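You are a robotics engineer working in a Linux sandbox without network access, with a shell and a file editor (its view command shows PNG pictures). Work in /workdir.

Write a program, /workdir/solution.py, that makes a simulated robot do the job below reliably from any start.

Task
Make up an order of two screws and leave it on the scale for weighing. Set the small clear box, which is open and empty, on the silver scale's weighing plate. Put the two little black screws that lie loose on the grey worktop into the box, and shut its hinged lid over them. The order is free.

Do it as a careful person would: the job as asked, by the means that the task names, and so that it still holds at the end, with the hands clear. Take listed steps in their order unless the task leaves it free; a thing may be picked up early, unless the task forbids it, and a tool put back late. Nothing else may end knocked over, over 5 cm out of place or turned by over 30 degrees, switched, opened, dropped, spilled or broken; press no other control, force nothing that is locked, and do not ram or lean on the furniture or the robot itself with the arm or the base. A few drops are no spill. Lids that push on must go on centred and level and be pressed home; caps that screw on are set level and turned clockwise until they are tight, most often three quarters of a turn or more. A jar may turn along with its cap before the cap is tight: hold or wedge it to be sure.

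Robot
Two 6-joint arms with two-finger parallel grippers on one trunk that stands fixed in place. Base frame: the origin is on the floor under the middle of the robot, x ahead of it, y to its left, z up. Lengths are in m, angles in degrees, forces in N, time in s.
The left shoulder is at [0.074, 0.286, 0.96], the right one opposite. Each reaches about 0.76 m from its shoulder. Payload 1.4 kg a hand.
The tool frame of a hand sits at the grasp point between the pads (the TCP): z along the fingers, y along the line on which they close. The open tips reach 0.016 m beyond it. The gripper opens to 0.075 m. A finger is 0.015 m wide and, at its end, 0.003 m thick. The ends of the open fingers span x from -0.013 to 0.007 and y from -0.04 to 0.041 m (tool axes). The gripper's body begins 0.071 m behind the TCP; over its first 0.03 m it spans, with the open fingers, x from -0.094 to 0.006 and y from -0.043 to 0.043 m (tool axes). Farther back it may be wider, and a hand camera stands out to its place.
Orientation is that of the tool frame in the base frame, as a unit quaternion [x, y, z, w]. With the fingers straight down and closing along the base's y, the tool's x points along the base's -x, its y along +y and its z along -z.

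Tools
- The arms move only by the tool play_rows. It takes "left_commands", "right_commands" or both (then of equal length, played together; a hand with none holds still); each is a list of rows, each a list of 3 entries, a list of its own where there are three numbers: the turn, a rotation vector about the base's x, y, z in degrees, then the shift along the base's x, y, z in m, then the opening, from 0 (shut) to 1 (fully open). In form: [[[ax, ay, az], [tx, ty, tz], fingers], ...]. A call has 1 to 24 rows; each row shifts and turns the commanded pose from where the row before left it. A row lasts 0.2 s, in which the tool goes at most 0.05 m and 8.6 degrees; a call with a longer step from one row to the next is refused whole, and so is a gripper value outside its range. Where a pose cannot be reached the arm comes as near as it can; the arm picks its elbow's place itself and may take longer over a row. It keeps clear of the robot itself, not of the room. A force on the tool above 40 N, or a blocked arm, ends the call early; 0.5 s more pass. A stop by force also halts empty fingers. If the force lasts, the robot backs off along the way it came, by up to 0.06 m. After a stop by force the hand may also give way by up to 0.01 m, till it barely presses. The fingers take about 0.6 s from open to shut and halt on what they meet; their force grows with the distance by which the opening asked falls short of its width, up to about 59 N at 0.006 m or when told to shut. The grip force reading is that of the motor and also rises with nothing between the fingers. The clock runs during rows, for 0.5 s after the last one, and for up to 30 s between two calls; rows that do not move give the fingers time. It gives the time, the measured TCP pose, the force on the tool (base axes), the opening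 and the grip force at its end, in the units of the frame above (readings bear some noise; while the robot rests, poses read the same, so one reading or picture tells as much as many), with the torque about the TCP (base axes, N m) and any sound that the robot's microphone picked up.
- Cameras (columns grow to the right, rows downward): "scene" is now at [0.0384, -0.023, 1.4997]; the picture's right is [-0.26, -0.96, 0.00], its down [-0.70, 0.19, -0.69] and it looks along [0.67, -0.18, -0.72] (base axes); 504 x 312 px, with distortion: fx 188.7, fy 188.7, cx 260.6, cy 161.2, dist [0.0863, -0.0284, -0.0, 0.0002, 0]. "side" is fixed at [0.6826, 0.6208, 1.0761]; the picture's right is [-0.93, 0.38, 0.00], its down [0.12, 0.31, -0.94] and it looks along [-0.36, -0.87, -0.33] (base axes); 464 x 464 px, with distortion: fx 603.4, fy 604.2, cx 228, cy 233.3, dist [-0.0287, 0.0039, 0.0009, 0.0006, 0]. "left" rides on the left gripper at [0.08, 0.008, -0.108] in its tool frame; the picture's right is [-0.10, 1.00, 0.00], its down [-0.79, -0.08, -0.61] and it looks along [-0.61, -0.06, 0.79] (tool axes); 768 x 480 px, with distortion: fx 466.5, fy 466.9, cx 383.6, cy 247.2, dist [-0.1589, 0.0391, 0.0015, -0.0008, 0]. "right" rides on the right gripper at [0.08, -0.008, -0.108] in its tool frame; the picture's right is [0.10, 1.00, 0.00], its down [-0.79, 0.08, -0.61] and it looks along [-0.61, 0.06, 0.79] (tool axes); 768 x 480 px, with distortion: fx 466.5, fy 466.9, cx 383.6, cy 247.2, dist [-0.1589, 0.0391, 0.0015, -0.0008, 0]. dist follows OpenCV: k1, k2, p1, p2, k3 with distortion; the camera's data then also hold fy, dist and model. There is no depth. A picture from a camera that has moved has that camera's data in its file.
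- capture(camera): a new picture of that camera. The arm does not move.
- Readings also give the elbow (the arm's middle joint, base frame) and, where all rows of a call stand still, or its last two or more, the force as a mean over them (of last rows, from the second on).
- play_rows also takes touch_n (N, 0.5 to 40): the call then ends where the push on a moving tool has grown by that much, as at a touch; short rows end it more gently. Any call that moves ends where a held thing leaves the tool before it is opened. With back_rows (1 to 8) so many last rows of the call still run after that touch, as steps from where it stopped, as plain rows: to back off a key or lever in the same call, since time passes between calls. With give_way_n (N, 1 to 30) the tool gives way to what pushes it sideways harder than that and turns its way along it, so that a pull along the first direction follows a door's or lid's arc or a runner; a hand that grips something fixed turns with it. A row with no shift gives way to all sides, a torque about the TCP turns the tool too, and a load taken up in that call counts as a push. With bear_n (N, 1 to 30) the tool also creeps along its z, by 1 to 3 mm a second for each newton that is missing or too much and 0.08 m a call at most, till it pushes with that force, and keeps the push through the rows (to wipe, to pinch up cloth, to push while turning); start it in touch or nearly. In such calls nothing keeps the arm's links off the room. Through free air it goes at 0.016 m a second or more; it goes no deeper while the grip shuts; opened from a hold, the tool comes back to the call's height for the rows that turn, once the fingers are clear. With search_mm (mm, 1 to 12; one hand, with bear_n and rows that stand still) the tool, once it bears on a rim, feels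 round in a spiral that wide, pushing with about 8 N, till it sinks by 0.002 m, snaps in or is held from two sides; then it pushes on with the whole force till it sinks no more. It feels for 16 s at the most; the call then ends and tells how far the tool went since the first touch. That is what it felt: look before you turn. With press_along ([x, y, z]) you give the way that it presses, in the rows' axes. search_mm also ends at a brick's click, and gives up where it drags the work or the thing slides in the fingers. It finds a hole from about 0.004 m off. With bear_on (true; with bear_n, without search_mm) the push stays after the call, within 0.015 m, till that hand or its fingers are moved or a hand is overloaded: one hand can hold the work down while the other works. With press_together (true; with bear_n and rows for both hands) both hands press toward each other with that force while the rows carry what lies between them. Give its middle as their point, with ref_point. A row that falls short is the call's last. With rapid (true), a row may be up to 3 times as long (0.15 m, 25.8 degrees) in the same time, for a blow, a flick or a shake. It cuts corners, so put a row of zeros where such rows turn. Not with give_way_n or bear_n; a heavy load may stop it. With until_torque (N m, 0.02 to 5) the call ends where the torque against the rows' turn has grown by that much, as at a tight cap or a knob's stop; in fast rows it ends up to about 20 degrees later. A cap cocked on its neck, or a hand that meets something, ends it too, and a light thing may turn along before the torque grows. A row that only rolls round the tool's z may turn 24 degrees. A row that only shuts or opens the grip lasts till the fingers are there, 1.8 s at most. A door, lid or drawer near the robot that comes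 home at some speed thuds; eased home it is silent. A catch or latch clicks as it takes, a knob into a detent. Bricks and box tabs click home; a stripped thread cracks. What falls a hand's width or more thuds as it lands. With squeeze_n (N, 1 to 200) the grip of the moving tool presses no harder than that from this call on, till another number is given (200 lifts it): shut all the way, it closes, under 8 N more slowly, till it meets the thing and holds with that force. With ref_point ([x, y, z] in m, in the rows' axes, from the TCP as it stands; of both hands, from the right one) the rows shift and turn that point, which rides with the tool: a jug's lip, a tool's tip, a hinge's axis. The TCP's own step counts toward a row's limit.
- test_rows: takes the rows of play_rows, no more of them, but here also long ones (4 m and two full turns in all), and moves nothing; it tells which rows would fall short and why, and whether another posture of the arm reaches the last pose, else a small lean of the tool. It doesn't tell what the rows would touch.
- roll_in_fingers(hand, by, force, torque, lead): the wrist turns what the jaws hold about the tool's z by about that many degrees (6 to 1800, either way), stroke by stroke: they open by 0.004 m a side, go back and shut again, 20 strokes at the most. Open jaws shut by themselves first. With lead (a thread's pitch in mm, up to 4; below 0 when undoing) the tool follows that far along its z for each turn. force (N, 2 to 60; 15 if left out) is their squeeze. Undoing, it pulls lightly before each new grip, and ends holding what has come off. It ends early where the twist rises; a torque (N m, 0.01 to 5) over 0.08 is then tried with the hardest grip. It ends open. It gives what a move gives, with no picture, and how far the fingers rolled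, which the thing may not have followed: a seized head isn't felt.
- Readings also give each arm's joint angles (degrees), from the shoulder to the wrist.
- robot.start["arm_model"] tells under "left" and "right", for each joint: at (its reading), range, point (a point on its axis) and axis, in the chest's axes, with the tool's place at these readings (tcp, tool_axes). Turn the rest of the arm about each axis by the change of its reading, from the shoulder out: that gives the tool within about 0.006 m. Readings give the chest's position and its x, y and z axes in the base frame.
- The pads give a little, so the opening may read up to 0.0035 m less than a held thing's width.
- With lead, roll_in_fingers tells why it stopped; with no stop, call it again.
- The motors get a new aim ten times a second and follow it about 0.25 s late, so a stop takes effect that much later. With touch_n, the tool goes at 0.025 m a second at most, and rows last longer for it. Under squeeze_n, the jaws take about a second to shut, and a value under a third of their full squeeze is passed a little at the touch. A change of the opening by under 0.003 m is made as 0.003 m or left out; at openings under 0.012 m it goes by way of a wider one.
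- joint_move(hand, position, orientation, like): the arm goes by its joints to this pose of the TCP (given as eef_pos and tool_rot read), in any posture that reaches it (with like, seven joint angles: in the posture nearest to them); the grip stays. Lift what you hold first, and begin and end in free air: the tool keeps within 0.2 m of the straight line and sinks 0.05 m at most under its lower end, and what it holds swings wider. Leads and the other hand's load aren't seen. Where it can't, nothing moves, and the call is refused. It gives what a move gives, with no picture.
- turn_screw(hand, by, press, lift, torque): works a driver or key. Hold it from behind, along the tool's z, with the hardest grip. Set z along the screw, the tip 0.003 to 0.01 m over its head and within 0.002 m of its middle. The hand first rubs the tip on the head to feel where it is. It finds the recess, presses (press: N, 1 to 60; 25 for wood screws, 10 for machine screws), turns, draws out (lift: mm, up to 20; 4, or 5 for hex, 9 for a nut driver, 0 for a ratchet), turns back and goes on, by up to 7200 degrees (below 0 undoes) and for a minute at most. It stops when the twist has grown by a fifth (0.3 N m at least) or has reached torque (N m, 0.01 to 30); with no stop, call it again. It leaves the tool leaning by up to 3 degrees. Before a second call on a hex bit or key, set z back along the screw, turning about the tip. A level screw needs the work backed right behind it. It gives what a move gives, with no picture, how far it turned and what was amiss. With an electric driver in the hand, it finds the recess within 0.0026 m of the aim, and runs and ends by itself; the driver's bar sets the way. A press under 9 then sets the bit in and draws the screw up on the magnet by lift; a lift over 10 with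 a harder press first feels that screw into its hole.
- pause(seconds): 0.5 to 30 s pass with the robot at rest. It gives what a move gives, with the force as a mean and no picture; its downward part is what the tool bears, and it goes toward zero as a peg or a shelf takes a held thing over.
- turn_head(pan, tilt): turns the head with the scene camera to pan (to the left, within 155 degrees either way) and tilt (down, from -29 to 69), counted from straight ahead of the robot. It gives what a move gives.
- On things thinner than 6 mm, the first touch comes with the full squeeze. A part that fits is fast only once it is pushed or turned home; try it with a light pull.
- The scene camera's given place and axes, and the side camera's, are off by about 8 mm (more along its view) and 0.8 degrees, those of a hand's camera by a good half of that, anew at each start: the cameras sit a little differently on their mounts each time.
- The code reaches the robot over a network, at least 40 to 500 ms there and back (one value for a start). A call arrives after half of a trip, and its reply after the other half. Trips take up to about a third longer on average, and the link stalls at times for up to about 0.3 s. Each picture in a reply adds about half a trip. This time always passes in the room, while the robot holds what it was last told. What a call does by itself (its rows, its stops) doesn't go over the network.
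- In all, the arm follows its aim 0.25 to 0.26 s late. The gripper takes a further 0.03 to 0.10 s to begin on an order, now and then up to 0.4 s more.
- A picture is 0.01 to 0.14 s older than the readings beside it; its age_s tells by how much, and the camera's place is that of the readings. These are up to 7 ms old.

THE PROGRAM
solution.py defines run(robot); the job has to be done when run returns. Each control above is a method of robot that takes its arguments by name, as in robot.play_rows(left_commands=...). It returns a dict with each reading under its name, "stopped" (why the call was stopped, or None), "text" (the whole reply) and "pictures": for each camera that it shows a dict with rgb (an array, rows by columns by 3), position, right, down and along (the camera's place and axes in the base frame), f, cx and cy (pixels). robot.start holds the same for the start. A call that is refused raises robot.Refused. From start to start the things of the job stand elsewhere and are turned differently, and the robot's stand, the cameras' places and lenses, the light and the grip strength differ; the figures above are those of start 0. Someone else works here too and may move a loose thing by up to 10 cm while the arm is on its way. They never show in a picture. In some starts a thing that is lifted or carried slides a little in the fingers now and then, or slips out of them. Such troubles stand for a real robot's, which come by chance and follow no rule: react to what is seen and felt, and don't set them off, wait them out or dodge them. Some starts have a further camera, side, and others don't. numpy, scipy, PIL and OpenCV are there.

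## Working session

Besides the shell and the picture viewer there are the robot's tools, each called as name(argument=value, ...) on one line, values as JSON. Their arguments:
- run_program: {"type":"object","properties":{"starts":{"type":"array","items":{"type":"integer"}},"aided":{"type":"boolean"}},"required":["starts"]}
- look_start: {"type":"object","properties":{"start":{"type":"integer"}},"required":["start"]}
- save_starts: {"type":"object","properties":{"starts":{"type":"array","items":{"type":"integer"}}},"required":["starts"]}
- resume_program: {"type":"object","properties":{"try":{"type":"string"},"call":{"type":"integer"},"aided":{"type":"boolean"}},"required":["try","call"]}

Start 0 reads:
time_s: 0.0
left_eef_pos: [0.2714, 0.0366, 0.9851]
left_tool_rot: [0.002, 1.0, -0.001, 0.005]
left_contact_force: [0.1, 0.0, 0.1]
left_ft_torque: [0.0, 0.0, 0.01]
left_finger_gap: 0.0751
left_finger_force: 0.1
left_joint angles: [46.1, 20.8, 0.0, 78.6, 80.1, 90.3, 45.9]
left_elbow: [0.1388, 0.218, 1.2069]
right_eef_pos: [0.2287, -0.4967, 0.9825]
right_tool_rot: [0.002, 1.0, -0.006, -0.001]
right_contact_force: [0.3, 0.6, -0.8]
right_ft_torque: [0.0, 0.04, 0.01]
right_finger_gap: 0.0751
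right_finger_force: 0.0
right_joint angles: [-42.4, 3.5, 0.0, 100.4, 75.7, 90.6, -42.2]
right_elbow: [0.086, -0.3237, 1.2241]
chest position: [0.0001, -0.0, 0.9599]
chest axes: [[1.0, -0.0002, 0.0], [0.0002, 1.0, 0.0], [0.0, 0.0, 1.0]]
head pan, tilt: [-15.3, 46.2]
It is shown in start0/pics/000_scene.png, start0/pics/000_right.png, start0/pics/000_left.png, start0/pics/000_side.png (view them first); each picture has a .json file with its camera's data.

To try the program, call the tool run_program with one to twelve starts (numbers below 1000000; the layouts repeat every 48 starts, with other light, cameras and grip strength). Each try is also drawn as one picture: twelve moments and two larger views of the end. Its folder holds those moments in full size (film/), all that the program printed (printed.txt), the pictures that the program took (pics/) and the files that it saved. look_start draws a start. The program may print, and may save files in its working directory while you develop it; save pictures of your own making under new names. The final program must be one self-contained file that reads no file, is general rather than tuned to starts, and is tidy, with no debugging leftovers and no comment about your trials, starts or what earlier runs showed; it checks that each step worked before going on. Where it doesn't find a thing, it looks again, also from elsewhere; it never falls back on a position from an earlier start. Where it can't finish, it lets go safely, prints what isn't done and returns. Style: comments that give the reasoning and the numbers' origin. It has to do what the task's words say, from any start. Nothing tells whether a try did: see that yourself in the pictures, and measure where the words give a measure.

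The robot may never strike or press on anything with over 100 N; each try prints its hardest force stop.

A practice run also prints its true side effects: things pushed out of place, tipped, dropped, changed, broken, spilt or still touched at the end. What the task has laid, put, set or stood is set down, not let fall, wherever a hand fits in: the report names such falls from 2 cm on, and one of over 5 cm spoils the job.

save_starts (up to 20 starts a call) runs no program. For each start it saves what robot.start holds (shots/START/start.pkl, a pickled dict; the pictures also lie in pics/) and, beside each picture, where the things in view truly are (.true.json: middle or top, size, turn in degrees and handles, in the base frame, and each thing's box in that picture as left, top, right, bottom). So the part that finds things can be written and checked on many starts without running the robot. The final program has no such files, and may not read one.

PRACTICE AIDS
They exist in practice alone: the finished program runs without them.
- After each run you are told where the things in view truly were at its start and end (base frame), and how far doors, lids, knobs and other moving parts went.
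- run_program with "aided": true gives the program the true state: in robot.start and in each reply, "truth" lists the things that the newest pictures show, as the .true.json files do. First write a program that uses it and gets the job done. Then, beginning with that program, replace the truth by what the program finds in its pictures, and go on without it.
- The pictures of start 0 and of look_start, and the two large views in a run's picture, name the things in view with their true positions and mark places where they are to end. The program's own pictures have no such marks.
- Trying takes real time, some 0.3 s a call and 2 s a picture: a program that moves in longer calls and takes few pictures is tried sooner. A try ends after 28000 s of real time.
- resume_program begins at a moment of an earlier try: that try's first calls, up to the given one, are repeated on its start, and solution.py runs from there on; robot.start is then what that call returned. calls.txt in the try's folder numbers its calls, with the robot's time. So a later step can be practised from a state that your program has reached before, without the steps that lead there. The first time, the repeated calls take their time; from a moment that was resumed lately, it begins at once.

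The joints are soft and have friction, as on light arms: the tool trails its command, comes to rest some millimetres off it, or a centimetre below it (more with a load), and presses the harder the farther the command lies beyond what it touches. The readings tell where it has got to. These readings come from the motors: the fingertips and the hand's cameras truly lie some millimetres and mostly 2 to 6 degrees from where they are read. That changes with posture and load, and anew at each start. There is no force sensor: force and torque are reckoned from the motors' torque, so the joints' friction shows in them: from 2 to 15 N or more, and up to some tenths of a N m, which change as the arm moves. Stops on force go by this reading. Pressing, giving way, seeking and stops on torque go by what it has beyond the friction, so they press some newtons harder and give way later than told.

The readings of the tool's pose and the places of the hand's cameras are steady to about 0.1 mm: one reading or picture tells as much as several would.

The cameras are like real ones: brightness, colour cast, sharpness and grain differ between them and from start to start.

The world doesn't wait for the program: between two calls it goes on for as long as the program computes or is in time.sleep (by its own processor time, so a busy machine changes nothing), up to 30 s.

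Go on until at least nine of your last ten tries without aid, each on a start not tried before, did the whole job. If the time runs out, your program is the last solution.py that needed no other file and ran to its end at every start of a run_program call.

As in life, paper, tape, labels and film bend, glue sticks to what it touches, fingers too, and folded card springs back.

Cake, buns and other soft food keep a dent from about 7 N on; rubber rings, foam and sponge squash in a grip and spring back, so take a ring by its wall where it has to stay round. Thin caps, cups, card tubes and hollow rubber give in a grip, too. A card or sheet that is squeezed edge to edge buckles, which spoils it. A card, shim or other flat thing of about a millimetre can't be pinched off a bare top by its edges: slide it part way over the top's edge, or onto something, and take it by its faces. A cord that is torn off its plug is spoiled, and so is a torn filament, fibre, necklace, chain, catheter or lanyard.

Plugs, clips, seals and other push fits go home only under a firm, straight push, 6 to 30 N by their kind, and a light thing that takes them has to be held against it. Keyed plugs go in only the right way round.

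```bash
cd /workdir; ls -laR . | head -50; cat start0/pics/*.json; nproc; python3 --version
```

```text
.:
total 16
drwxr-xr-x  4 agent agent 4096 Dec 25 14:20 .
drwxr-xr-x 22 root  root  4096 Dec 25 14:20 ..
drwxr-xr-x  2 agent agent 4096 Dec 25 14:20 pics
drwxr-xr-x  3 agent agent 4096 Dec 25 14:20 start0

./pics:
total 8
drwxr-xr-x 2 agent agent 4096 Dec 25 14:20 .
drwxr-xr-x 4 agent agent 4096 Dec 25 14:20 ..

./start0:
total 12
drwxr-xr-x 3 agent agent 4096 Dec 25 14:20 .
drwxr-xr-x 4 agent agent 4096 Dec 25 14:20 ..
drwxr-xr-x 2 agent agent 4096 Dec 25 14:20 pics

./start0/pics:
total 1420
drwxr-xr-x 2 agent agent   4096 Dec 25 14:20 .
drwxr-xr-x 3 agent agent   4096 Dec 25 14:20 ..
-rw-r--r-- 1 agent agent    278 Jan  1  1970 000_left.json
-rw-r--r-- 1 agent agent 419409 Jan  1  1970 000_left.png
-rw-r--r-- 1 agent agent    278 Jan  1  1970 000_right.json
-rw-r--r-- 1 agent agent 495151 Jan  1  1970 000_right.png
-rw-r--r-- 1 agent agent    275 Jan  1  1970 000_scene.json
-rw-r--r-- 1 agent agent 203840 Jan  1  1970 000_scene.png
-rw-r--r-- 1 agent agent    275 Jan  1  1970 000_side.json
-rw-r--r-- 1 agent agent 306397 Jan  1  1970 000_side.png
{"position": [0.1907, 0.0461, 1.0921], "right": [0.1013, 0.9949, -0.0004], "down": [0.7793, -0.0791, 0.6216], "along": [0.6183, -0.0633, -0.7833], "f": 466.5, "cx": 383.6, "cy": 247.2, "fy": 466.9, "dist": [-0.1589, 0.0391, 0.0015, -0.0008, 0], "model": "radial", "age_s": 0.02}{"position": [0.1495, -0.5019, 1.0904], "right": [-0.0934, 0.9955, -0.012], "down": [0.7873, 0.0812, 0.6113], "along": [0.6095, 0.0477, -0.7913], "f": 466.5, "cx": 383.6, "cy": 247.2, "fy": 466.9, "dist": [-0.1589, 0.0391, 0.0015, -0.0008, 0], "model": "radial", "age_s": 0.024}{"position": [0.0384, -0.023, 1.4997], "right": [-0.2633, -0.9647, 0.0], "down":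 [-0.6968, 0.1902, -0.6916], "along": [0.6672, -0.1821, -0.7223], "f": 188.7, "cx": 260.6, "cy": 161.2, "fy": 188.7, "dist": [0.0863, -0.0284, -0.0, 0.0002, 0], "model": "radial", "age_s": 0.026}{"position": [0.6826, 0.6208, 1.0761], "right": [-0.9264, 0.3766, 0.0], "down": [0.1249, 0.3072, -0.9434], "along": [-0.3553, -0.874, -0.3316], "f": 603.4, "cx": 228.0, "cy": 233.3, "fy": 604.2, "dist": [-0.0287, 0.0039, 0.0009, 0.0006, 0], "model": "radial", "age_s": 0.086}2
Python 3.13.15
```

View /workdir/start0/pics/000_scene.png

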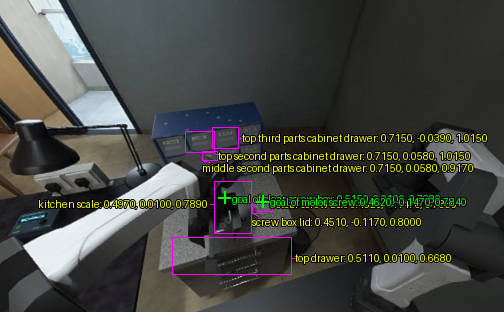

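View /workdir/start0/pics/000_right.png

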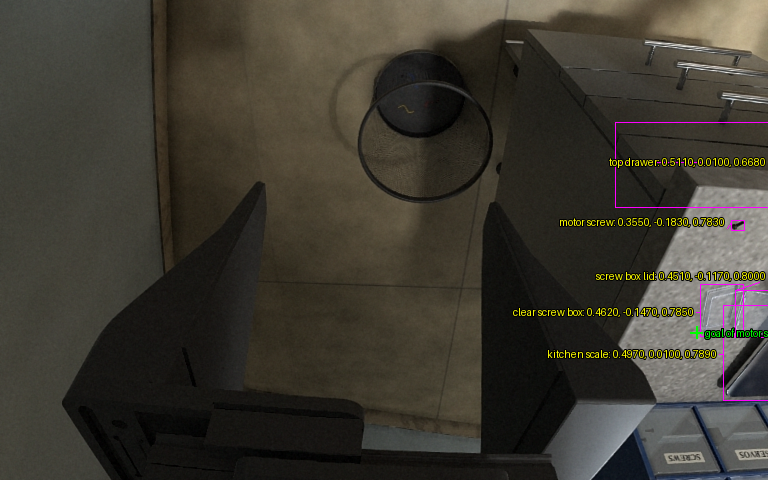

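View /workdir/start0/pics/000_left.png

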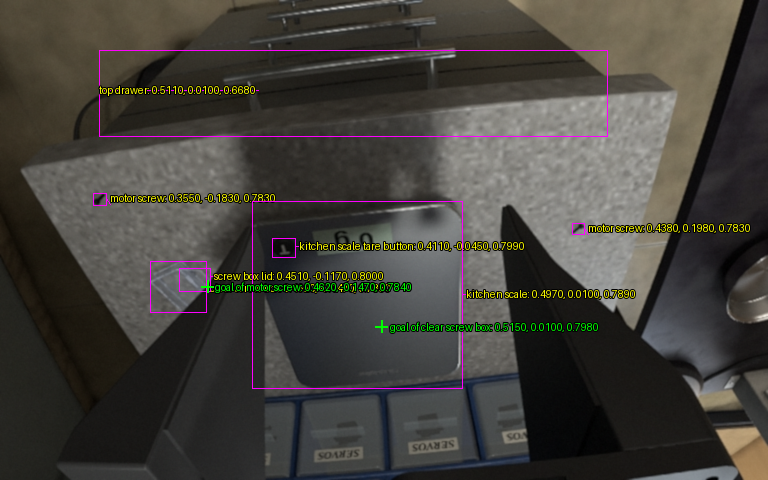

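View /workdir/start0/pics/000_side.png

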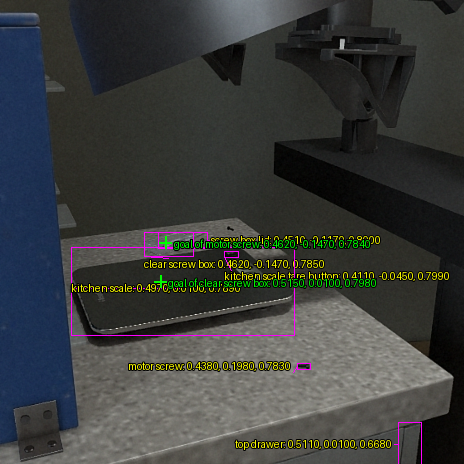

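save_starts(starts=[0,1,2,3,4,5,6,7,8,9,10,11,12,13,14,15,16,17,18,19])

```text
shots/0: start.pkl, pics/000_scene.true.json, pics/000_right.true.json, pics/000_left.true.json, pics/000_side.true.json
shots/1: start.pkl, pics/000_scene.true.json, pics/000_right.true.json, pics/000_left.true.json, pics/000_side.true.json
shots/2: start.pkl, pics/000_scene.true.json, pics/000_right.true.json, pics/000_left.true.json, pics/000_side.true.json
shots/3: start.pkl, pics/000_scene.true.json, pics/000_right.true.json, pics/000_left.true.json, pics/000_side.true.json
shots/4: start.pkl, pics/000_scene.true.json, pics/000_right.true.json, pics/000_left.true.json, pics/000_side.true.json
shots/5: start.pkl, pics/000_scene.true.json, pics/000_right.true.json, pics/000_left.true.json, pics/000_side.true.json
shots/6: start.pkl, pics/000_scene.true.json, pics/000_right.true.json, pics/000_left.true.json, pics/000_side.true.json
shots/7: start.pkl, pics/000_scene.true.json, pics/000_right.true.json, pics/000_left.true.json, pics/000_side.true.json
shots/8: start.pkl, pics/000_scene.true.json, pics/000_right.true.json, pics/000_left.true.json, pics/000_side.true.json
shots/9: start.pkl, pics/000_scene.true.json, pics/000_right.true.json, pics/000_left.true.json, pics/000_side.true.json
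shots/10: start.pkl, pics/000_scene.true.json, pics/000_right.true.json, pics/000_left.true.json, pics/000_side.true.json
shots/11: start.pkl, pics/000_scene.true.json, pics/000_right.true.json, pics/000_left.true.json, pics/000_side.true.json
shots/12: start.pkl, pics/000_scene.true.json, pics/000_right.true.json, pics/000_left.true.json, pics/000_side.true.json
shots/13: start.pkl, pics/000_scene.true.json, pics/000_right.true.json, pics/000_left.true.json, pics/000_side.true.json
shots/14: start.pkl, pics/000_scene.true.json, pics/000_right.true.json, pics/000_left.true.json, pics/000_side.true.json
shots/15: start.pkl, pics/000_scene.true.json, pics/000_right.true.json, pics/000_left.true.json, pics/000_side.true.json
shots/16: start.pkl, pics/000_scene.true.json, pics/000_right.true.json, pics/000_left.true.json, pics/000_side.true.json
shots/17: start.pkl, pics/000_scene.true.json, pics/000_right.true.json, pics/000_left.true.json, pics/000_side.true.json
shots/18: start.pkl, pics/000_scene.true.json, pics/000_right.true.json, pics/000_left.true.json, pics/000_side.true.json
shots/19: start.pkl, pics/000_scene.true.json, pics/000_right.true.json, pics/000_left.true.json, pics/000_side.true.json
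```

```bash
cd /workdir; ls -R shots | head -40; pip list 2>/dev/null; free -g
```

```text
shots:
0
1
10
11
12
13
14
15
16
17
18
19
2
3
4
5
6
7
8
9

shots/0:
pics
start.pkl

shots/0/pics:
000_left.json
000_left.png
000_left.true.json
000_right.json
000_right.png
000_right.true.json
000_scene.json
000_scene.png
000_scene.true.json
000_side.json
000_side.png
000_side.true.json

               total        used        free      shared  buff/cache   available
Mem:               3           0           3           0           0           3
Swap:              0           0           0
```

save_starts(starts=[20,21,22,23,24,25,26,27,28,29,30,31,32,33,34,35])

```text
shots/20: start.pkl, pics/000_scene.true.json, pics/000_right.true.json, pics/000_left.true.json, pics/000_side.true.json
shots/21: start.pkl, pics/000_scene.true.json, pics/000_right.true.json, pics/000_left.true.json, pics/000_side.true.json
shots/22: start.pkl, pics/000_scene.true.json, pics/000_right.true.json, pics/000_left.true.json, pics/000_side.true.json
shots/23: start.pkl, pics/000_scene.true.json, pics/000_right.true.json, pics/000_left.true.json, pics/000_side.true.json
shots/24: start.pkl, pics/000_scene.true.json, pics/000_right.true.json, pics/000_left.true.json, pics/000_side.true.json
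shots/25: start.pkl, pics/000_scene.true.json, pics/000_right.true.json, pics/000_left.true.json, pics/000_side.true.json
shots/26: start.pkl, pics/000_scene.true.json, pics/000_right.true.json, pics/000_left.true.json, pics/000_side.true.json
shots/27: start.pkl, pics/000_scene.true.json, pics/000_right.true.json, pics/000_left.true.json, pics/000_side.true.json
shots/28: start.pkl, pics/000_scene.true.json, pics/000_right.true.json, pics/000_left.true.json, pics/000_side.true.json
shots/29: start.pkl, pics/000_scene.true.json, pics/000_right.true.json, pics/000_left.true.json, pics/000_side.true.json
shots/30: start.pkl, pics/000_scene.true.json, pics/000_right.true.json, pics/000_left.true.json, pics/000_side.true.json
shots/31: start.pkl, pics/000_scene.true.json, pics/000_right.true.json, pics/000_left.true.json, pics/000_side.true.json
shots/32: start.pkl, pics/000_scene.true.json, pics/000_right.true.json, pics/000_left.true.json, pics/000_side.true.json
shots/33: start.pkl, pics/000_scene.true.json, pics/000_right.true.json, pics/000_left.true.json, pics/000_side.true.json
shots/34: start.pkl, pics/000_scene.true.json, pics/000_right.true.json, pics/000_left.true.json, pics/000_side.true.json
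shots/35: start.pkl, pics/000_scene.true.json, pics/000_right.true.json, pics/000_left.true.json, pics/000_side.true.json
```

```bash
cd /workdir; cat shots/0/pics/000_left.true.json; echo; cat shots/0/pics/000_scene.true.json; echo; python3 -c "
import pickle
s=pickle.load(open('shots/0/start.pkl','rb'))
for k,v in s.items():
    if k=='pictures':
        for c,p in v.items(): print(c,{a:(b if a!='rgb' else b.shape) for a,b in p.items()})
    else: print(k,repr(v))
import cv2,scipy,numpy;print(cv2.__version__,scipy.__version__,numpy.__version__)
"
```

```text
{"time_s": 0.0, "things": [{"name": "clear screw box", "centre": [0.462, -0.147, 0.785], "size": [0.062, 0.034, 0.011], "yaw": 20.0, "tilt": 0, "foot_top_z": [0.78, 0.791], "box": [150, 261, 206, 312]}, {"name": "kitchen scale pan", "top": [0.515, 0.01, 0.798], "size": [0.146, 0.14], "yaw": -90.0}, {"name": "motor screw", "centre": [0.355, -0.183, 0.783], "size": [0.011, 0.005, 0.006], "yaw": 120.0, "tilt": 0, "foot_top_z": [0.78, 0.786], "box": [93, 193, 106, 205]}, {"name": "screw box", "top": [0.462, -0.147, 0.784], "size": [0.056, 0.028], "yaw": 20.0}, {"name": "motor screw", "centre": [0.438, 0.198, 0.783], "size": [0.011, 0.005, 0.006], "yaw": -37.0, "tilt": 0, "foot_top_z": [0.78, 0.786], "box": [572, 223, 584, 234]}, {"name": "screw box lid", "centre": [0.451, -0.117, 0.8], "handles": [[0.446, -0.102, 0.81]], "moves": "turns", "axis": [-0.94, -0.34, 0.0], "pivot": [0.456, -0.131, 0.792], "now": 150.0, "shut_open": [0.0, 150.0], "box": [179, 268, 210, 291]}, {"name": "kitchen scale tare button", "centre": [0.411, -0.045, 0.799], "handles": [[0.411, -0.045, 0.801]], "moves": "slides", "axis": [0.0, 0.0, -1.0], "now": -0.0, "shut_open": [0.0, 0.002], "box": [272, 238, 295, 257]}, {"name": "kitchen scale", "centre":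 [0.497, 0.01, 0.789], "size": [0.17, 0.22, 0.018], "yaw": -90.0, "tilt": 0, "foot_top_z": [0.78, 0.798], "box": [252, 201, 462, 388]}, {"name": "top drawer", "centre": [0.511, 0.01, 0.668], "handles": [[0.312, 0.01, 0.68]], "moves": "slides", "axis": [-1.0, 0.0, 0.0], "now": 0.0, "shut_open": [0.0, 0.365], "box": [99, 50, 607, 136]}, {"name": "top second parts cabinet drawer", "centre": [0.715, 0.058, 1.015], "handles": [[0.632, 0.058, 1.032]], "moves": "slides", "axis": [-1.0, 0.0, 0.0], "now": 0.0, "shut_open": [0.0, 0.125]}, {"name": "middle second parts cabinet drawer", "centre": [0.715, 0.058, 0.917], "handles": [[0.632, 0.058, 0.934]], "moves": "slides", "axis": [-1.0, 0.0, 0.0], "now": 0.0, "shut_open": [0.0, 0.125]}, {"name": "top third parts cabinet drawer", "centre": [0.715, -0.039, 1.015], "handles": [[0.632, -0.039, 1.032]], "moves": "slides", "axis": [-1.0, 0.0, 0.0], "now": 0.0, "shut_open": [0.0, 0.125]}]}
{"time_s": 0.0, "things": [{"name": "clear screw box", "centre": [0.462, -0.147, 0.785], "size": [0.062, 0.034, 0.011], "yaw": 20.0, "tilt": 0, "foot_top_z": [0.78, 0.791], "box": [257, 197, 272, 211]}, {"name": "kitchen scale pan", "top": [0.515, 0.01, 0.798], "size": [0.146, 0.14], "yaw": -90.0}, {"name": "motor screw", "centre": [0.355, -0.183, 0.783], "size": [0.011, 0.005, 0.006], "yaw": 120.0, "tilt": 0, "foot_top_z": [0.78, 0.786]}, {"name": "screw box", "top": [0.462, -0.147, 0.784], "size": [0.056, 0.028], "yaw": 20.0}, {"name": "motor screw", "centre": [0.438, 0.198, 0.783], "size": [0.011, 0.005, 0.006], "yaw": -37.0, "tilt": 0, "foot_top_z": [0.78, 0.786]}, {"name": "screw box lid", "centre": [0.451, -0.117, 0.8], "handles": [[0.446, -0.102, 0.81]], "moves": "turns", "axis": [-0.94, -0.34, 0.0], "pivot": [0.456, -0.131, 0.792], "now": 150.0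, "shut_open": [0.0, 150.0], "box": [252, 200, 265, 213]}, {"name": "kitchen scale tare button", "centre": [0.411, -0.045, 0.799], "handles": [[0.411, -0.045, 0.801]], "moves": "slides", "axis": [0.0, 0.0, -1.0], "now": -0.0, "shut_open": [0.0, 0.002]}, {"name": "kitchen scale", "centre": [0.497, 0.01, 0.789], "size": [0.17, 0.22, 0.018], "yaw": -90.0, "tilt": 0, "foot_top_z": [0.78, 0.798], "box": [214, 181, 251, 233]}, {"name": "top drawer", "centre": [0.511, 0.01, 0.668], "handles": [[0.312, 0.01, 0.68]], "moves": "slides", "axis": [-1.0, 0.0, 0.0], "now": 0.0, "shut_open": [0.0, 0.365], "box": [172, 237, 291, 274]}, {"name": "top second parts cabinet drawer", "centre": [0.715, 0.058, 1.015], "handles": [[0.632, 0.058, 1.032]], "moves": "slides", "axis": [-1.0, 0.0, 0.0], "now": 0.0, "shut_open": [0.0, 0.125], "box": [185, 131, 214, 152]}, {"name": "middle second parts cabinet drawer", "centre": [0.715, 0.058, 0.917], "handles": [[0.632, 0.058, 0.934]], "moves": "slides", "axis": [-1.0, 0.0, 0.0], "now": 0.0, "shut_open": [0.0, 0.125], "box": [202, 151, 217, 160]}, {"name": "top third parts cabinet drawer", "centre": [0.715, -0.039, 1.015], "handles": [[0.632, -0.039, 1.032]], "moves": "slides", "axis": [-1.0, 0.0, 0.0], "now": 0.0, "shut_open": [0.0, 0.125], "box": [212, 127, 238, 148]}]}
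stopped None
text 'time_s: 0.0\nleft_eef_pos: [0.2714, 0.0366, 0.9851]\nleft_tool_rot: [0.002, 1.0, -0.001, 0.005]\nleft_contact_force: [0.1, 0.0, 0.1]\nleft_ft_torque: [0.0, 0.0, 0.01]\nleft_finger_gap: 0.0751\nleft_finger_force: 0.1\nleft_joint angles: [46.1, 20.8, 0.0, 78.6, 80.1, 90.3, 45.9]\nleft_elbow: [0.1388, 0.218, 1.2069]\nright_eef_pos: [0.2287, -0.4967, 0.9825]\nright_tool_rot: [0.002, 1.0, -0.006, -0.001]\nright_contact_force: [0.3, 0.6, -0.8]\nright_ft_torque: [0.0, 0.04, 0.01]\nright_finger_gap: 0.0751\nright_finger_force: 0.0\nright_joint angles: [-42.4, 3.5, 0.0, 100.4, 75.7, 90.6, -42.2]\nright_elbow: [0.086, -0.3237, 1.2241]\nchest position: [0.0001, -0.0, 0.9599]\nchest axes: [[1.0, -0.0002, 0.0], [0.0002, 1.0, 0.0], [0.0, 0.0, 1.0]]\nhead pan, tilt: [-15.3, 46.2]'
time_s 0.0
left_eef_pos [0.2714, 0.0366, 0.9851]
left_tool_rot [0.002, 1.0, -0.001, 0.005]
left_contact_force [0.1, 0.0, 0.1]
left_ft_torque [0.0, 0.0, 0.01]
left_finger_gap 0.0751
left_finger_force 0.1
left_joint angles [46.1, 20.8, 0.0, 78.6, 80.1, 90.3, 45.9]
left_elbow [0.1388, 0.218, 1.2069]
right_eef_pos [0.2287, -0.4967, 0.9825]
right_tool_rot [0.002, 1.0, -0.006, -0.001]
right_contact_force [0.3, 0.6, -0.8]
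right_ft_torque [0.0, 0.04, 0.01]
right_finger_gap 0.0751
right_finger_force 0.0
right_joint angles [-42.4, 3.5, 0.0, 100.4, 75.7, 90.6, -42.2]
right_elbow [0.086, -0.3237, 1.2241]
chest position [0.0001, -0.0, 0.9599]
chest axes [[1.0, -0.0002, 0.0], [0.0002, 1.0, 0.0], [0.0, 0.0, 1.0]]
head pan, tilt [-15.3, 46.2]
scene {'position': array([ 0.0384, -0.023 ,  1.4997]), 'right': array([-0.2633, -0.9647,  0.    ]), 'down': array([-0.6968,  0.1902, -0.6916]), 'along': array([ 0.6672, -0.1821, -0.7223]), 'f': 188.7, 'cx': 260.6, 'cy': 161.2, 'fy': 188.7, 'dist': array([ 0.0863, -0.0284, -0.    ,  0.0002,  0.    ]), 'model': 'radial', 'age_s': 0.026, 'rgb': (312, 504, 3)}
right {'position': array([ 0.1495, -0.5019,  1.0904]), 'right': array([-0.0934,  0.9955, -0.012 ]), 'down': array([0.7873, 0.0812, 0.6113]), 'along': array([ 0.6095,  0.0477, -0.7913]), 'f': 466.5, 'cx': 383.6, 'cy': 247.2, 'fy': 466.9, 'dist': array([-0.1589,  0.0391,  0.0015, -0.0008,  0.    ]), 'model': 'radial', 'age_s': 0.024, 'rgb': (480, 768, 3)}
left {'position': array([0.1907, 0.0461, 1.0921]), 'right': array([ 1.013e-01,  9.949e-01, -4.000e-04]), 'down': array([ 0.7793, -0.0791,  0.6216]), 'along': array([ 0.6183, -0.0633, -0.7833]), 'f': 466.5, 'cx': 383.6, 'cy': 247.2, 'fy': 466.9, 'dist': array([-0.1589,  0.0391,  0.0015, -0.0008,  0.    ]), 'model': 'radial', 'age_s': 0.02, 'rgb': (480, 768, 3)}
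side {'position': array([0.6826, 0.6208, 1.0761]), 'right': array([-0.9264,  0.3766,  0.    ]), 'down': array([ 0.1249,  0.3072, -0.9434]), 'along': array([-0.3553, -0.874 , -0.3316]), 'f': 603.4, 'cx': 228.0, 'cy': 233.3, 'fy': 604.2, 'dist': array([-0.0287,  0.0039,  0.0009,  0.0006,  0.    ]), 'model': 'radial', 'age_s': 0.086, 'rgb': (464, 464, 3)}
arm_model {'left': {'at': [46.07, 20.79, 0.0, 78.65, 80.1, 90.34, 45.86], 'range': [[-148.0, 173.0], [-88.0, 118.0], [0.0, 0.0], [2.0, 175.0], [-88.0, 88.0], [2.0, 178.0], [-118.0, 118.0]], 'point': [[0.06, 0.3, -0.0409], [0.0739, 0.2856, 0.0], [0.0739, 0.2856, 0.0], [0.1389, 0.2181, 0.2468], [0.3134, 0.0369, 0.2658], [0.3412, 0.0081, 0.1921], [0.3142, 0.0365, 0.1565]], 'axis': [[0.0, 0.0, -1.0], [0.7202, 0.6938, 0.0], [0.0, 0.0, 0.0], [0.7202, 0.6938, 0.0], [0.7202, 0.6938, 0.0], [0.6938, -0.7201, 0.008], [-0.0099, 0.0016, 1.0]], 'slides': [False, False, False, False, False, False, False], 'tcp': [0.2715, 0.0364, 0.0251], 'tool_axes': [[-0.9999, 0.0036, -0.0099], [0.0036, 1.0, -0.0016], [0.0099, -0.0016, -1.0]]}, 'right': {'at': [-42.44, 3.47, 0.0, 100.43, 75.73, 90.58, -42.23], 'range': [[-148.0, 173.0], [-88.0, 118.0], [0.0, 0.0], [2.0, 175.0], [-88.0, 88.0], [2.0, 178.0], [-118.0, 118.0]], 'point': [[0.06, -0.3, -0.0409], [0.0748, -0.3135, 0.0], [0.0748, -0.3135, 0.0], [0.0866, -0.3243, 0.2635], [0.2727, -0.4945, 0.2629], [0.3022, -0.5215, 0.1891], [0.273, -0.4952, 0.1536]], 'axis': [[0.0, 0.0, 1.0], [0.6748, 0.738, 0.0], [0.0, 0.0, 0.0], [0.6748, 0.738, 0.0], [0.6748, 0.738, 0.0], [-0.738, 0.6748, -0.0065], [-0.002, -0.0118, -0.9999]], 'slides': [False, False, False, False, False, False, False], 'tcp': [0.2287, -0.4966, 0.0227], 'tool_axes': [[-1.0, 0.0038, 0.002], [0.0037, 0.9999, -0.0118], [-0.002, -0.0118, -0.9999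]]}}
4.12.0 1.16.1 2.3.5
```

```bash
cd /workdir; cat > summ.py <<'E'
import json,glob,pickle,sys
for i in range(48):
    try: s=pickle.load(open(f'shots/{i}/start.pkl','rb'))
    except: continue
    th={}
    scr=[]
    for f in glob.glob(f'shots/{i}/pics/*.true.json'):
        for t in json.load(open(f))['things']:
            if 'screw' in t['name'] and 'box' not in t['name']:
                if all(t['centre']!=x['centre'] for x in scr): scr.append(t)
            else: th[t['name']]=t
    b=th.get('clear screw box',{}); sc=th.get('kitchen scale',{}); l=th.get('screw box lid',{})
    print(i,list(s['pictures']),'box',b.get('centre'),b.get('yaw'),b.get('size'),'lid',l.get('now'),'scale',sc.get('centre'),sc.get('yaw'),'scr',[(x['centre'],x['yaw'],x['size']) for x in scr], 'drawer',th.get('top drawer',{}).get('handles'),th.get('top drawer',{}).get('axis'))
    print('     L',s['left_eef_pos'],'R',s['right_eef_pos'],s['head pan, tilt'],s['chest position'], sorted(set(th)-{'clear screw box','kitchen scale','screw box lid','kitchen scale pan','screw box','kitchen scale tare button','top drawer'}-{k for k in th if 'cabinet' in k}))
E
python3 summ.py
```

```text
0 ['scene', 'right', 'left', 'side'] box [0.462, -0.147, 0.785] 20.0 [0.062, 0.034, 0.011] lid 150.0 scale [0.497, 0.01, 0.789] -90.0 scr [([0.355, -0.183, 0.783], 120.0, [0.011, 0.005, 0.006]), ([0.438, 0.198, 0.783], -37.0, [0.011, 0.005, 0.006])] drawer [[0.312, 0.01, 0.68]] [-1.0, 0.0, 0.0]
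     L [0.2714, 0.0366, 0.9851] R [0.2287, -0.4967, 0.9825] [-15.3, 46.2] [0.0001, -0.0, 0.9599] []
1 ['scene', 'right', 'left', 'side'] box [0.586, -0.057, 0.785] -160.0 [0.062, 0.034, 0.011] lid 150.0 scale [0.56, 0.089, 0.789] -90.0 scr [([0.537, -0.197, 0.783], -89.0, [0.011, 0.005, 0.006]), ([0.547, 0.21, 0.783], -28.0, [0.011, 0.005, 0.006])] drawer None None
     L [0.304, 0.1353, 0.9844] R [0.3076, -0.1278, 0.9844] [20.1, 60.8] [-0.0001, -0.0001, 0.9598] []
2 ['scene', 'right', 'left', 'side'] box [0.553, -0.19, 0.785] 24.0 [0.062, 0.034, 0.011] lid 150.0 scale [0.46, 0.082, 0.789] -90.0 scr [([0.428, -0.153, 0.783], -141.0, [0.011, 0.005, 0.006]), ([0.382, 0.199, 0.783], -141.0, [0.011, 0.005, 0.006]), ([0.688, 0.155, 0.892], -70.0, [0.011, 0.005, 0.006])] drawer [[0.312, 0.01, 0.68]] [-1.0, 0.0, 0.0]
     L [0.2624, 0.0822, 0.9845] R [0.3236, -0.2274, 0.9845] [-2.3, 48.5] [0.0001, -0.0, 0.96] []
3 ['scene', 'right', 'left', 'side'] box [0.6, -0.083, 0.785] 78.0 [0.062, 0.034, 0.011] lid 150.0 scale [0.51, 0.113, 0.789] -90.0 scr [([0.48, -0.125, 0.783], -117.0, [0.011, 0.005, 0.006]), ([0.558, 0.264, 0.783], 77.0, [0.011, 0.005, 0.006])] drawer [[0.362, 0.06, 0.68]] [-1.0, 0.0, 0.0]
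     L [0.3179, 0.1069, 0.9842] R [0.2925, -0.1617, 0.984] [28.9, 52.4] [-0.0, -0.0, 0.96] []
4 ['scene', 'right', 'left', 'side'] box [0.587, -0.064, 0.785] 20.0 [0.062, 0.034, 0.011] lid 150.0 scale [0.46, 0.088, 0.789] -90.0 scr [([0.41, -0.116, 0.783], -87.0, [0.011, 0.005, 0.006]), ([0.332, 0.225, 0.783], 129.0, [0.011, 0.005, 0.006]), ([0.688, 0.155, 0.892], -70.0, [0.011, 0.005, 0.006])] drawer [[0.312, 0.01, 0.68]] [-1.0, 0.0, 0.0]
     L [0.3039, 0.1362, 0.9848] R [0.297, -0.1495, 1.015] [-12.1, 62.4] [-0.0, -0.0002, 0.9601] []
5 ['scene', 'right', 'left', 'side'] box [0.58, -0.126, 0.785] 130.0 [0.062, 0.034, 0.011] lid 150.0 scale [0.51, 0.079, 0.789] -90.0 scr [([0.46, -0.05, 0.783], -42.0, [0.011, 0.005, 0.006]), ([0.534, 0.198, 0.783], -138.0, [0.011, 0.005, 0.006])] drawer [[0.362, 0.01, 0.68]] [-1.0, 0.0, 0.0]
     L [0.2616, 0.0765, 0.9847] R [0.2454, -0.4812, 0.9828] [23.3, 67.2] [-0.0, 0.0001, 0.96] []
6 ['scene', 'right', 'left', 'side'] box [0.574, -0.136, 0.785] -157.0 [0.062, 0.034, 0.011] lid 150.0 scale [0.548, 0.06, 0.789] -90.0 scr [([0.483, -0.097, 0.783], -149.0, [0.011, 0.005, 0.006]), ([0.407, 0.296, 0.783], -40.0, [0.011, 0.005, 0.006])] drawer [[0.362, 0.06, 0.68]] [-1.0, 0.0, 0.0]
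     L [0.3137, 0.1148, 0.985] R [0.3336, -0.2067, 0.9847] [-7.9, 62.8] [-0.0, -0.0, 0.96] []
7 ['scene', 'right', 'left', 'side'] box [0.53, -0.173, 0.785] 89.0 [0.062, 0.034, 0.011] lid 150.0 scale [0.56, 0.035, 0.789] -90.0 scr [([0.449, -0.212, 0.783], 104.0, [0.011, 0.005, 0.006]), ([0.658, 0.202, 0.783], -104.0, [0.011, 0.005, 0.006])] drawer None None
     L [0.2697, 0.045, 0.9847] R [0.337, -0.2033, 0.9842] [-6.5, 60.5] [-0.0002, -0.0001, 0.96] []
8 ['scene', 'right', 'left', 'side'] box [0.55, -0.114, 0.785] -5.0 [0.062, 0.034, 0.011] lid 150.0 scale [0.556, 0.01, 0.789] -90.0 scr [([0.447, -0.112, 0.783], 153.0, [0.011, 0.005, 0.006]), ([0.452, 0.131, 0.783], -107.0, [0.011, 0.005, 0.006])] drawer [[0.362, 0.01, 0.68]] [-1.0, 0.0, 0.0]
     L [0.2651, 0.0688, 0.9846] R [0.2478, -0.1157, 1.0246] [4.4, 47.7] [-0.0, -0.0, 0.96] []
9 ['scene', 'right', 'left', 'side'] box [0.656, -0.186, 0.785] -175.0 [0.062, 0.034, 0.011] lid 150.0 scale [0.56, 0.042, 0.789] -90.0 scr [([0.587, -0.198, 0.783], -43.0, [0.011, 0.005, 0.006]), ([0.482, 0.176, 0.783], 87.0, [0.011, 0.005, 0.006])] drawer None None
     L [0.261, 0.0786, 0.9847] R [0.3062, -0.2484, 0.9842] [-2.1, 49.9] [-0.0001, -0.0001, 0.9599] []
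10 ['scene', 'right', 'left', 'side'] box [0.599, -0.069, 0.785] 114.0 [0.062, 0.034, 0.011] lid 150.0 scale [0.51, 0.081, 0.789] -90.0 scr [([0.458, -0.036, 0.783], -143.0, [0.011, 0.005, 0.006]), ([0.433, 0.245, 0.783], 10.0, [0.011, 0.005, 0.006])] drawer [[0.362, 0.01, 0.68]] [-1.0, 0.0, 0.0]
     L [0.3012, 0.1434, 1.0252] R [0.3051, -0.132, 0.9847] [27.1, 45.6] [0.0001, 0.0001, 0.9599] []
11 ['scene', 'right', 'left', 'side'] box [0.512, -0.121, 0.785] -75.0 [0.062, 0.034, 0.011] lid 150.0 scale [0.52, 0.01, 0.789] -90.0 scr [([0.507, -0.211, 0.783], -79.0, [0.011, 0.005, 0.006])] drawer None None
     L [0.2599, 0.0797, 0.9845] R [0.3367, -0.2053, 0.9842] [19.9, 43.1] [-0.0, 0.0003, 0.96] []
12 ['scene', 'right', 'left', 'side'] box [0.584, -0.212, 0.785] -179.0 [0.062, 0.034, 0.011] lid 150.0 scale [0.491, -0.04, 0.789] -90.0 scr [([0.327, -0.245, 0.783], 97.0, [0.011, 0.005, 0.006]), ([0.33, 0.051, 0.783], -28.0, [0.011, 0.005, 0.006])] drawer [[0.312, -0.04, 0.68]] [-1.0, 0.0, 0.0]
     L [0.2721, -0.0017, 0.986] R [0.2996, -0.2532, 1.0047] [-20.5, 51.9] [-0.0001, -0.0002, 0.96] []
13 ['scene', 'right', 'left', 'side'] box [0.595, -0.194, 0.785] 91.0 [0.062, 0.034, 0.011] lid 150.0 scale [0.55, 0.01, 0.789] -90.0 scr [([0.386, -0.139, 0.783], -147.0, [0.011, 0.005, 0.006]), ([0.397, 0.228, 0.783], 67.0, [0.011, 0.005, 0.006])] drawer [[0.362, 0.01, 0.68]] [-1.0, 0.0, 0.0]
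     L [0.2718, 0.0348, 1.0072] R [0.321, -0.2282, 1.0157] [7.2, 62.5] [-0.0001, 0.0001, 0.9599] []
14 ['scene', 'right', 'left', 'side'] box [0.529, -0.14, 0.785] 155.0 [0.062, 0.034, 0.011] lid 150.0 scale [0.529, 0.01, 0.789] -90.0 scr [([0.488, -0.209, 0.783], 69.0, [0.011, 0.005, 0.006]), ([0.528, 0.127, 0.783], 144.0, [0.011, 0.005, 0.006])] drawer [[0.412, 0.01, 0.68]] [-1.0, 0.0, 0.0]
     L [0.3203, 0.1021, 0.9846] R [0.2882, -0.1695, 0.9847] [-16.5, 55.5] [0.0002, 0.0002, 0.9597] []
15 ['scene', 'right', 'left', 'side'] box [0.623, -0.045, 0.785] 70.0 [0.062, 0.034, 0.011] lid 150.0 scale [0.56, 0.097, 0.789] -90.0 scr [([0.472, -0.095, 0.783], 77.0, [0.011, 0.005, 0.006]), ([0.524, 0.245, 0.783], 139.0, [0.011, 0.005, 0.006])] drawer [[0.412, 0.06, 0.68]] [-1.0, 0.0, 0.0]
     L [0.3148, 0.1071, 0.9853] R [0.3042, -0.1345, 1.0109] [26.1, 65.6] [0.0, -0.0001, 0.9601] []
16 ['scene', 'right', 'left', 'side'] box [0.442, 0.009, 0.785] -7.0 [0.062, 0.034, 0.011] lid 150.0 scale [0.46, 0.137, 0.789] -90.0 scr [([0.433, -0.106, 0.783], 150.0, [0.011, 0.005, 0.006]), ([0.489, 0.267, 0.783], -27.0, [0.011, 0.005, 0.006])] drawer [[0.312, 0.06, 0.68]] [-1.0, 0.0, 0.0]
     L [0.2796, 0.1815, 1.0151] R [0.3114, -0.1141, 0.9857] [-10.8, 47.1] [0.0, 0.0001, 0.9603] []
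17 ['scene', 'right', 'left', 'side'] box [0.565, -0.138, 0.785] 168.0 [0.062, 0.034, 0.011] lid 150.0 scale [0.568, 0.06, 0.789] -90.0 scr [([0.39, -0.096, 0.783], -79.0, [0.011, 0.005, 0.006]), ([0.478, 0.199, 0.783], 105.0, [0.011, 0.005, 0.006])] drawer None None
     L [0.2622, 0.0801, 1.0134] R [0.2908, -0.1643, 0.9843] [6.4, 57.9] [-0.0, 0.0001, 0.9602] []
18 ['scene', 'right', 'left', 'side'] box [0.536, -0.184, 0.785] 41.0 [0.062, 0.034, 0.011] lid 150.0 scale [0.604, 0.095, 0.789] -135.0 scr [([0.451, 0.088, 0.783], 51.0, [0.011, 0.005, 0.006]), ([0.644, 0.242, 0.783], 110.0, [0.011, 0.005, 0.006])] drawer None None
     L [0.2616, 0.0824, 1.0117] R [0.2439, -0.4838, 0.9832] [1.0, 62.2] [0.0, -0.0001, 0.96] []
19 ['scene', 'right', 'left', 'side'] box [0.555, -0.217, 0.785] 75.0 [0.062, 0.034, 0.011] lid 150.0 scale [0.598, -0.04, 0.789] -90.0 scr [([0.469, -0.219, 0.783], -10.0, [0.011, 0.005, 0.006]), ([0.588, 0.154, 0.783], 45.0, [0.011, 0.005, 0.006])] drawer None None
     L [0.2674, 0.0579, 0.9849] R [0.3055, -0.2496, 1.0162] [5.1, 57.9] [-0.0001, -0.0, 0.96] []
20 ['scene', 'right', 'left', 'side'] box [0.509, -0.178, 0.785] -168.0 [0.062, 0.034, 0.011] lid 150.0 scale [0.56, 0.034, 0.789] -90.0 scr [([0.515, -0.24, 0.783], 40.0, [0.011, 0.005, 0.006]), ([0.588, 0.166, 0.783], -64.0, [0.011, 0.005, 0.006])] drawer None None
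     L [0.27, 0.0451, 0.9848] R [0.3225, -0.2278, 1.0084] [-12.0, 42.1] [0.0001, -0.0, 0.96] []
21 ['scene', 'right', 'left', 'side'] box [0.573, -0.174, 0.785] 110.0 [0.062, 0.034, 0.011] lid 150.0 scale [0.56, 0.078, 0.789] -90.0 scr [([0.51, -0.185, 0.783], 110.0, [0.011, 0.005, 0.006]), ([0.491, 0.205, 0.783], -18.0, [0.011, 0.005, 0.006])] drawer None None
     L [0.2682, 0.0543, 0.9847] R [0.287, -0.17, 0.9842] [5.6, 46.1] [0.0003, 0.0001, 0.9602] []
22 ['scene', 'right', 'left', 'side'] box [0.462, -0.041, 0.785] -94.0 [0.062, 0.034, 0.011] lid 150.0 scale [0.46, 0.091, 0.789] -90.0 scr [([0.381, -0.017, 0.783], -122.0, [0.011, 0.005, 0.006]), ([0.412, 0.22, 0.783], -29.0, [0.011, 0.005, 0.006])] drawer [[0.312, 0.01, 0.68]] [-1.0, 0.0, 0.0]
     L [0.2922, 0.1607, 0.9847] R [0.3074, -0.129, 0.985] [30.5, 65.4] [-0.0001, -0.0001, 0.9599] []
23 ['scene', 'right', 'left', 'side'] box [0.541, -0.142, 0.785] 160.0 [0.062, 0.034, 0.011] lid 150.0 scale [0.51, 0.073, 0.789] -90.0 scr [([0.413, -0.134, 0.783], -145.0, [0.011, 0.005, 0.006]), ([0.381, 0.172, 0.783], 69.0, [0.011, 0.005, 0.006])] drawer [[0.362, 0.01, 0.68]] [-1.0, 0.0, 0.0]
     L [0.2641, 0.0722, 0.9843] R [0.3134, -0.2388, 1.0248] [-3.6, 51.5] [-0.0001, -0.0002, 0.9599] []
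24 ['scene', 'right', 'left', 'side'] box [0.534, -0.112, 0.785] -47.0 [0.062, 0.034, 0.011] lid 150.0 scale [0.538, 0.06, 0.789] -90.0 scr [([0.376, -0.18, 0.783], 34.0, [0.011, 0.005, 0.006]), ([0.475, 0.3, 0.783], 36.0, [0.011, 0.005, 0.006])] drawer [[0.362, 0.06, 0.68]] [-1.0, 0.0, 0.0]
     L [0.3168, 0.1072, 0.98] R [0.2813, -0.1775, 1.0278] [14.6, 55.5] [0.0001, -0.0, 0.96] []
25 ['scene', 'right', 'left', 'side'] box [0.539, -0.228, 0.785] 168.0 [0.062, 0.034, 0.011] lid 150.0 scale [0.46, -0.079, 0.789] -90.0 scr [([0.354, -0.259, 0.783], -172.0, [0.011, 0.005, 0.006]), ([0.496, 0.122, 0.783], -59.0, [0.011, 0.005, 0.006]), ([0.688, 0.105, 0.892], -70.0, [0.011, 0.005, 0.006])] drawer [[0.312, -0.04, 0.68]] [-1.0, 0.0, 0.0]
     L [0.2712, 0.0374, 0.985] R [0.2836, -0.2736, 0.984] [-10.8, 56.8] [-0.0001, 0.0001, 0.9599] []
26 ['scene', 'right', 'left', 'side'] box [0.571, -0.195, 0.785] -73.0 [0.062, 0.034, 0.011] lid 150.0 scale [0.56, -0.033, 0.789] -90.0 scr [([0.426, -0.189, 0.783], -55.0, [0.011, 0.005, 0.006]), ([0.526, 0.195, 0.783], 41.0, [0.011, 0.005, 0.006])] drawer None None
     L [0.2685, 0.0526, 1.0138] R [0.3062, -0.245, 0.984] [-2.2, 52.3] [0.0, -0.0001, 0.9598] []
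27 ['scene', 'right', 'left', 'side'] box [0.591, -0.205, 0.785] -132.0 [0.062, 0.034, 0.011] lid 150.0 scale [0.563, 0.01, 0.789] -90.0 scr [([0.536, -0.193, 0.783], 50.0, [0.011, 0.005, 0.006]), ([0.393, 0.173, 0.783], -56.0, [0.011, 0.005, 0.006])] drawer [[0.362, 0.01, 0.68]] [-1.0, 0.0, 0.0]
     L [0.2653, 0.062, 0.9854] R [0.2815, -0.1791, 1.0125] [-14.5, 50.4] [0.0, -0.0001, 0.96] []
28 ['scene', 'right', 'left', 'side'] box [0.571, -0.139, 0.785] -135.0 [0.062, 0.034, 0.011] lid 150.0 scale [0.51, 0.048, 0.789] -90.0 scr [([0.519, -0.181, 0.783], 102.0, [0.011, 0.005, 0.006]), ([0.446, 0.187, 0.783], -18.0, [0.011, 0.005, 0.006])] drawer None None
     L [0.2697, 0.0462, 1.0118] R [0.2857, -0.1721, 1.0323] [-9.1, 62.5] [-0.0001, 0.0001, 0.96] []
29 ['scene', 'right', 'left', 'side'] box [0.607, -0.065, 0.785] 5.0 [0.062, 0.034, 0.011] lid 150.0 scale [0.56, 0.056, 0.789] -90.0 scr [([0.453, -0.207, 0.783], -19.0, [0.011, 0.005, 0.006]), ([0.47, 0.215, 0.783], -47.0, [0.011, 0.005, 0.006])] drawer None None
     L [0.3027, 0.1408, 0.9847] R [0.2983, -0.1485, 0.9843] [-4.2, 52.1] [-0.0, 0.0001, 0.9599] []
30 ['scene', 'right', 'left', 'side'] box [0.53, -0.071, 0.785] -141.0 [0.062, 0.034, 0.011] lid 150.0 scale [0.48, 0.06, 0.789] -90.0 scr [([0.461, -0.18, 0.783], 49.0, [0.011, 0.005, 0.006]), ([0.526, 0.291, 0.783], -47.0, [0.011, 0.005, 0.006])] drawer None None
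     L [0.2541, 0.1035, 1.0201] R [0.2884, -0.1659, 1.0055] [2.0, 42.9] [-0.0002, 0.0, 0.9602] []
31 ['scene', 'right', 'left', 'side'] box [0.566, -0.096, 0.785] 178.0 [0.062, 0.034, 0.011] lid 150.0 scale [0.576, 0.06, 0.789] -90.0 scr [([0.619, -0.123, 0.783], -99.0, [0.011, 0.005, 0.006]), ([0.587, 0.247, 0.783], -101.0, [0.011, 0.005, 0.006])] drawer [[0.362, 0.06, 0.68]] [-1.0, 0.0, 0.0]
     L [0.2622, 0.0764, 0.9846] R [0.3005, -0.144, 1.0231] [-1.0, 64.2] [-0.0002, -0.0, 0.9599] []
32 ['scene', 'right', 'left', 'side'] box [0.56, -0.081, 0.785] 0.0 [0.062, 0.034, 0.011] lid 150.0 scale [0.46, 0.092, 0.789] -90.0 scr [([0.37, -0.121, 0.783], -9.0, [0.011, 0.005, 0.006]), ([0.402, 0.269, 0.783], -31.0, [0.011, 0.005, 0.006])] drawer [[0.312, 0.06, 0.68]] [-1.0, 0.0, 0.0]
     L [0.3163, 0.1033, 0.9853] R [0.2914, -0.1588, 1.0304] [14.4, 60.6] [0.0002, -0.0, 0.9601] []
33 ['scene', 'right', 'left', 'side'] box [0.444, -0.102, 0.785] -116.0 [0.062, 0.034, 0.011] lid 150.0 scale [0.51, 0.036, 0.789] -90.0 scr [([0.46, -0.179, 0.783], -2.0, [0.011, 0.005, 0.006]), ([0.544, 0.176, 0.783], 8.0, [0.011, 0.005, 0.006])] drawer [[0.362, -0.04, 0.68]] [-1.0, 0.0, 0.0]
     L [0.2565, 0.0904, 1.0162] R [0.3183, -0.2329, 0.9844] [-20.0, 57.2] [-0.0001, 0.0001, 0.96] []
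34 ['scene', 'right', 'left', 'side'] box [0.551, -0.144, 0.785] 35.0 [0.062, 0.034, 0.011] lid 150.0 scale [0.56, 0.022, 0.789] -90.0 scr [([0.426, -0.166, 0.783], 15.0, [0.011, 0.005, 0.006]), ([0.625, 0.195, 0.783], 84.0, [0.011, 0.005, 0.006])] drawer [[0.412, 0.06, 0.68]] [-1.0, 0.0, 0.0]
     L [0.3121, 0.1171, 0.9845] R [0.3146, -0.2378, 0.9843] [2.8, 63.7] [0.0, 0.0, 0.96] []
35 ['scene', 'right', 'left', 'side'] box [0.503, -0.247, 0.785] 167.0 [0.062, 0.034, 0.011] lid 150.0 scale [0.508, -0.04, 0.789] -90.0 scr [([0.54, -0.148, 0.783], 94.0, [0.011, 0.005, 0.006]), ([0.486, 0.117, 0.783], -124.0, [0.011, 0.005, 0.006])] drawer None None
     L [0.2729, 0.0187, 0.9855] R [0.3158, -0.2354, 1.0122] [-8.0, 50.1] [-0.0001, -0.0, 0.9601] []
```

save_starts(starts=[36,37,38,39,40,41,42,43,44,45,46,47])

```text
shots/36: start.pkl, pics/000_scene.true.json, pics/000_right.true.json, pics/000_left.true.json, pics/000_side.true.json
shots/37: start.pkl, pics/000_scene.true.json, pics/000_right.true.json, pics/000_left.true.json, pics/000_side.true.json
shots/38: start.pkl, pics/000_scene.true.json, pics/000_right.true.json, pics/000_left.true.json, pics/000_side.true.json
shots/39: start.pkl, pics/000_scene.true.json, pics/000_right.true.json, pics/000_left.true.json, pics/000_side.true.json
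shots/40: start.pkl, pics/000_scene.true.json, pics/000_right.true.json, pics/000_left.true.json, pics/000_side.true.json
shots/41: start.pkl, pics/000_scene.true.json, pics/000_right.true.json, pics/000_left.true.json, pics/000_side.true.json
shots/42: start.pkl, pics/000_scene.true.json, pics/000_right.true.json, pics/000_left.true.json, pics/000_side.true.json
shots/43: start.pkl, pics/000_scene.true.json, pics/000_right.true.json, pics/000_left.true.json, pics/000_side.true.json
shots/44: start.pkl, pics/000_scene.true.json, pics/000_right.true.json, pics/000_left.true.json, pics/000_side.true.json
shots/45: start.pkl, pics/000_scene.true.json, pics/000_right.true.json, pics/000_left.true.json, pics/000_side.true.json
shots/46: start.pkl, pics/000_scene.true.json, pics/000_right.true.json, pics/000_left.true.json, pics/000_side.true.json
shots/47: start.pkl, pics/000_scene.true.json, pics/000_right.true.json, pics/000_left.true.json, pics/000_side.true.json
```

```bash
cd /workdir; mkdir -p v; cat > mont.py <<'E'
import cv2,numpy as np,sys
def mont(fs,out,cols,scale=1.0,labels=None):
    ims=[cv2.imread(f) if isinstance(f,str) else f for f in fs]
    ims=[cv2.resize(i,None,fx=scale,fy=scale,interpolation=cv2.INTER_AREA if scale<1 else cv2.INTER_CUBIC) for i in ims]
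    h=max(i.shape[0] for i in ims);w=max(i.shape[1] for i in ims)
    rows=(len(ims)+cols-1)//cols
    M=np.zeros((rows*h,cols*w,3),np.uint8)
    for k,i in enumerate(ims):
        r,c=divmod(k,cols);M[r*h:r*h+i.shape[0],c*w:c*w+i.shape[1]]=i
        if labels: cv2.putText(M,str(labels[k]),(c*w+3,r*h+14),0,0.5,(0,255,255),1)
    cv2.imwrite(out,M)
if __name__=='__main__':
    mont(sys.argv[4:],sys.argv[1],int(sys.argv[2]),float(sys.argv[3]),[f.split('/')[-1] for f in sys.argv[4:]])
E
python3 -c "
from mont import *
mont([f'shots/{i}/pics/000_left.png' for i in range(1,7)],'v/a.png',2,1.0,list(range(1,7)))
mont([f'shots/{i}/pics/000_right.png' for i in range(1,7)],'v/b.png',2,1.0,list(range(1,7)))
mont([f'shots/{i}/pics/000_scene.png' for i in range(1,10)],'v/c.png',3,1.0,list(range(1,10)))
"
```

```text
(no output)
```

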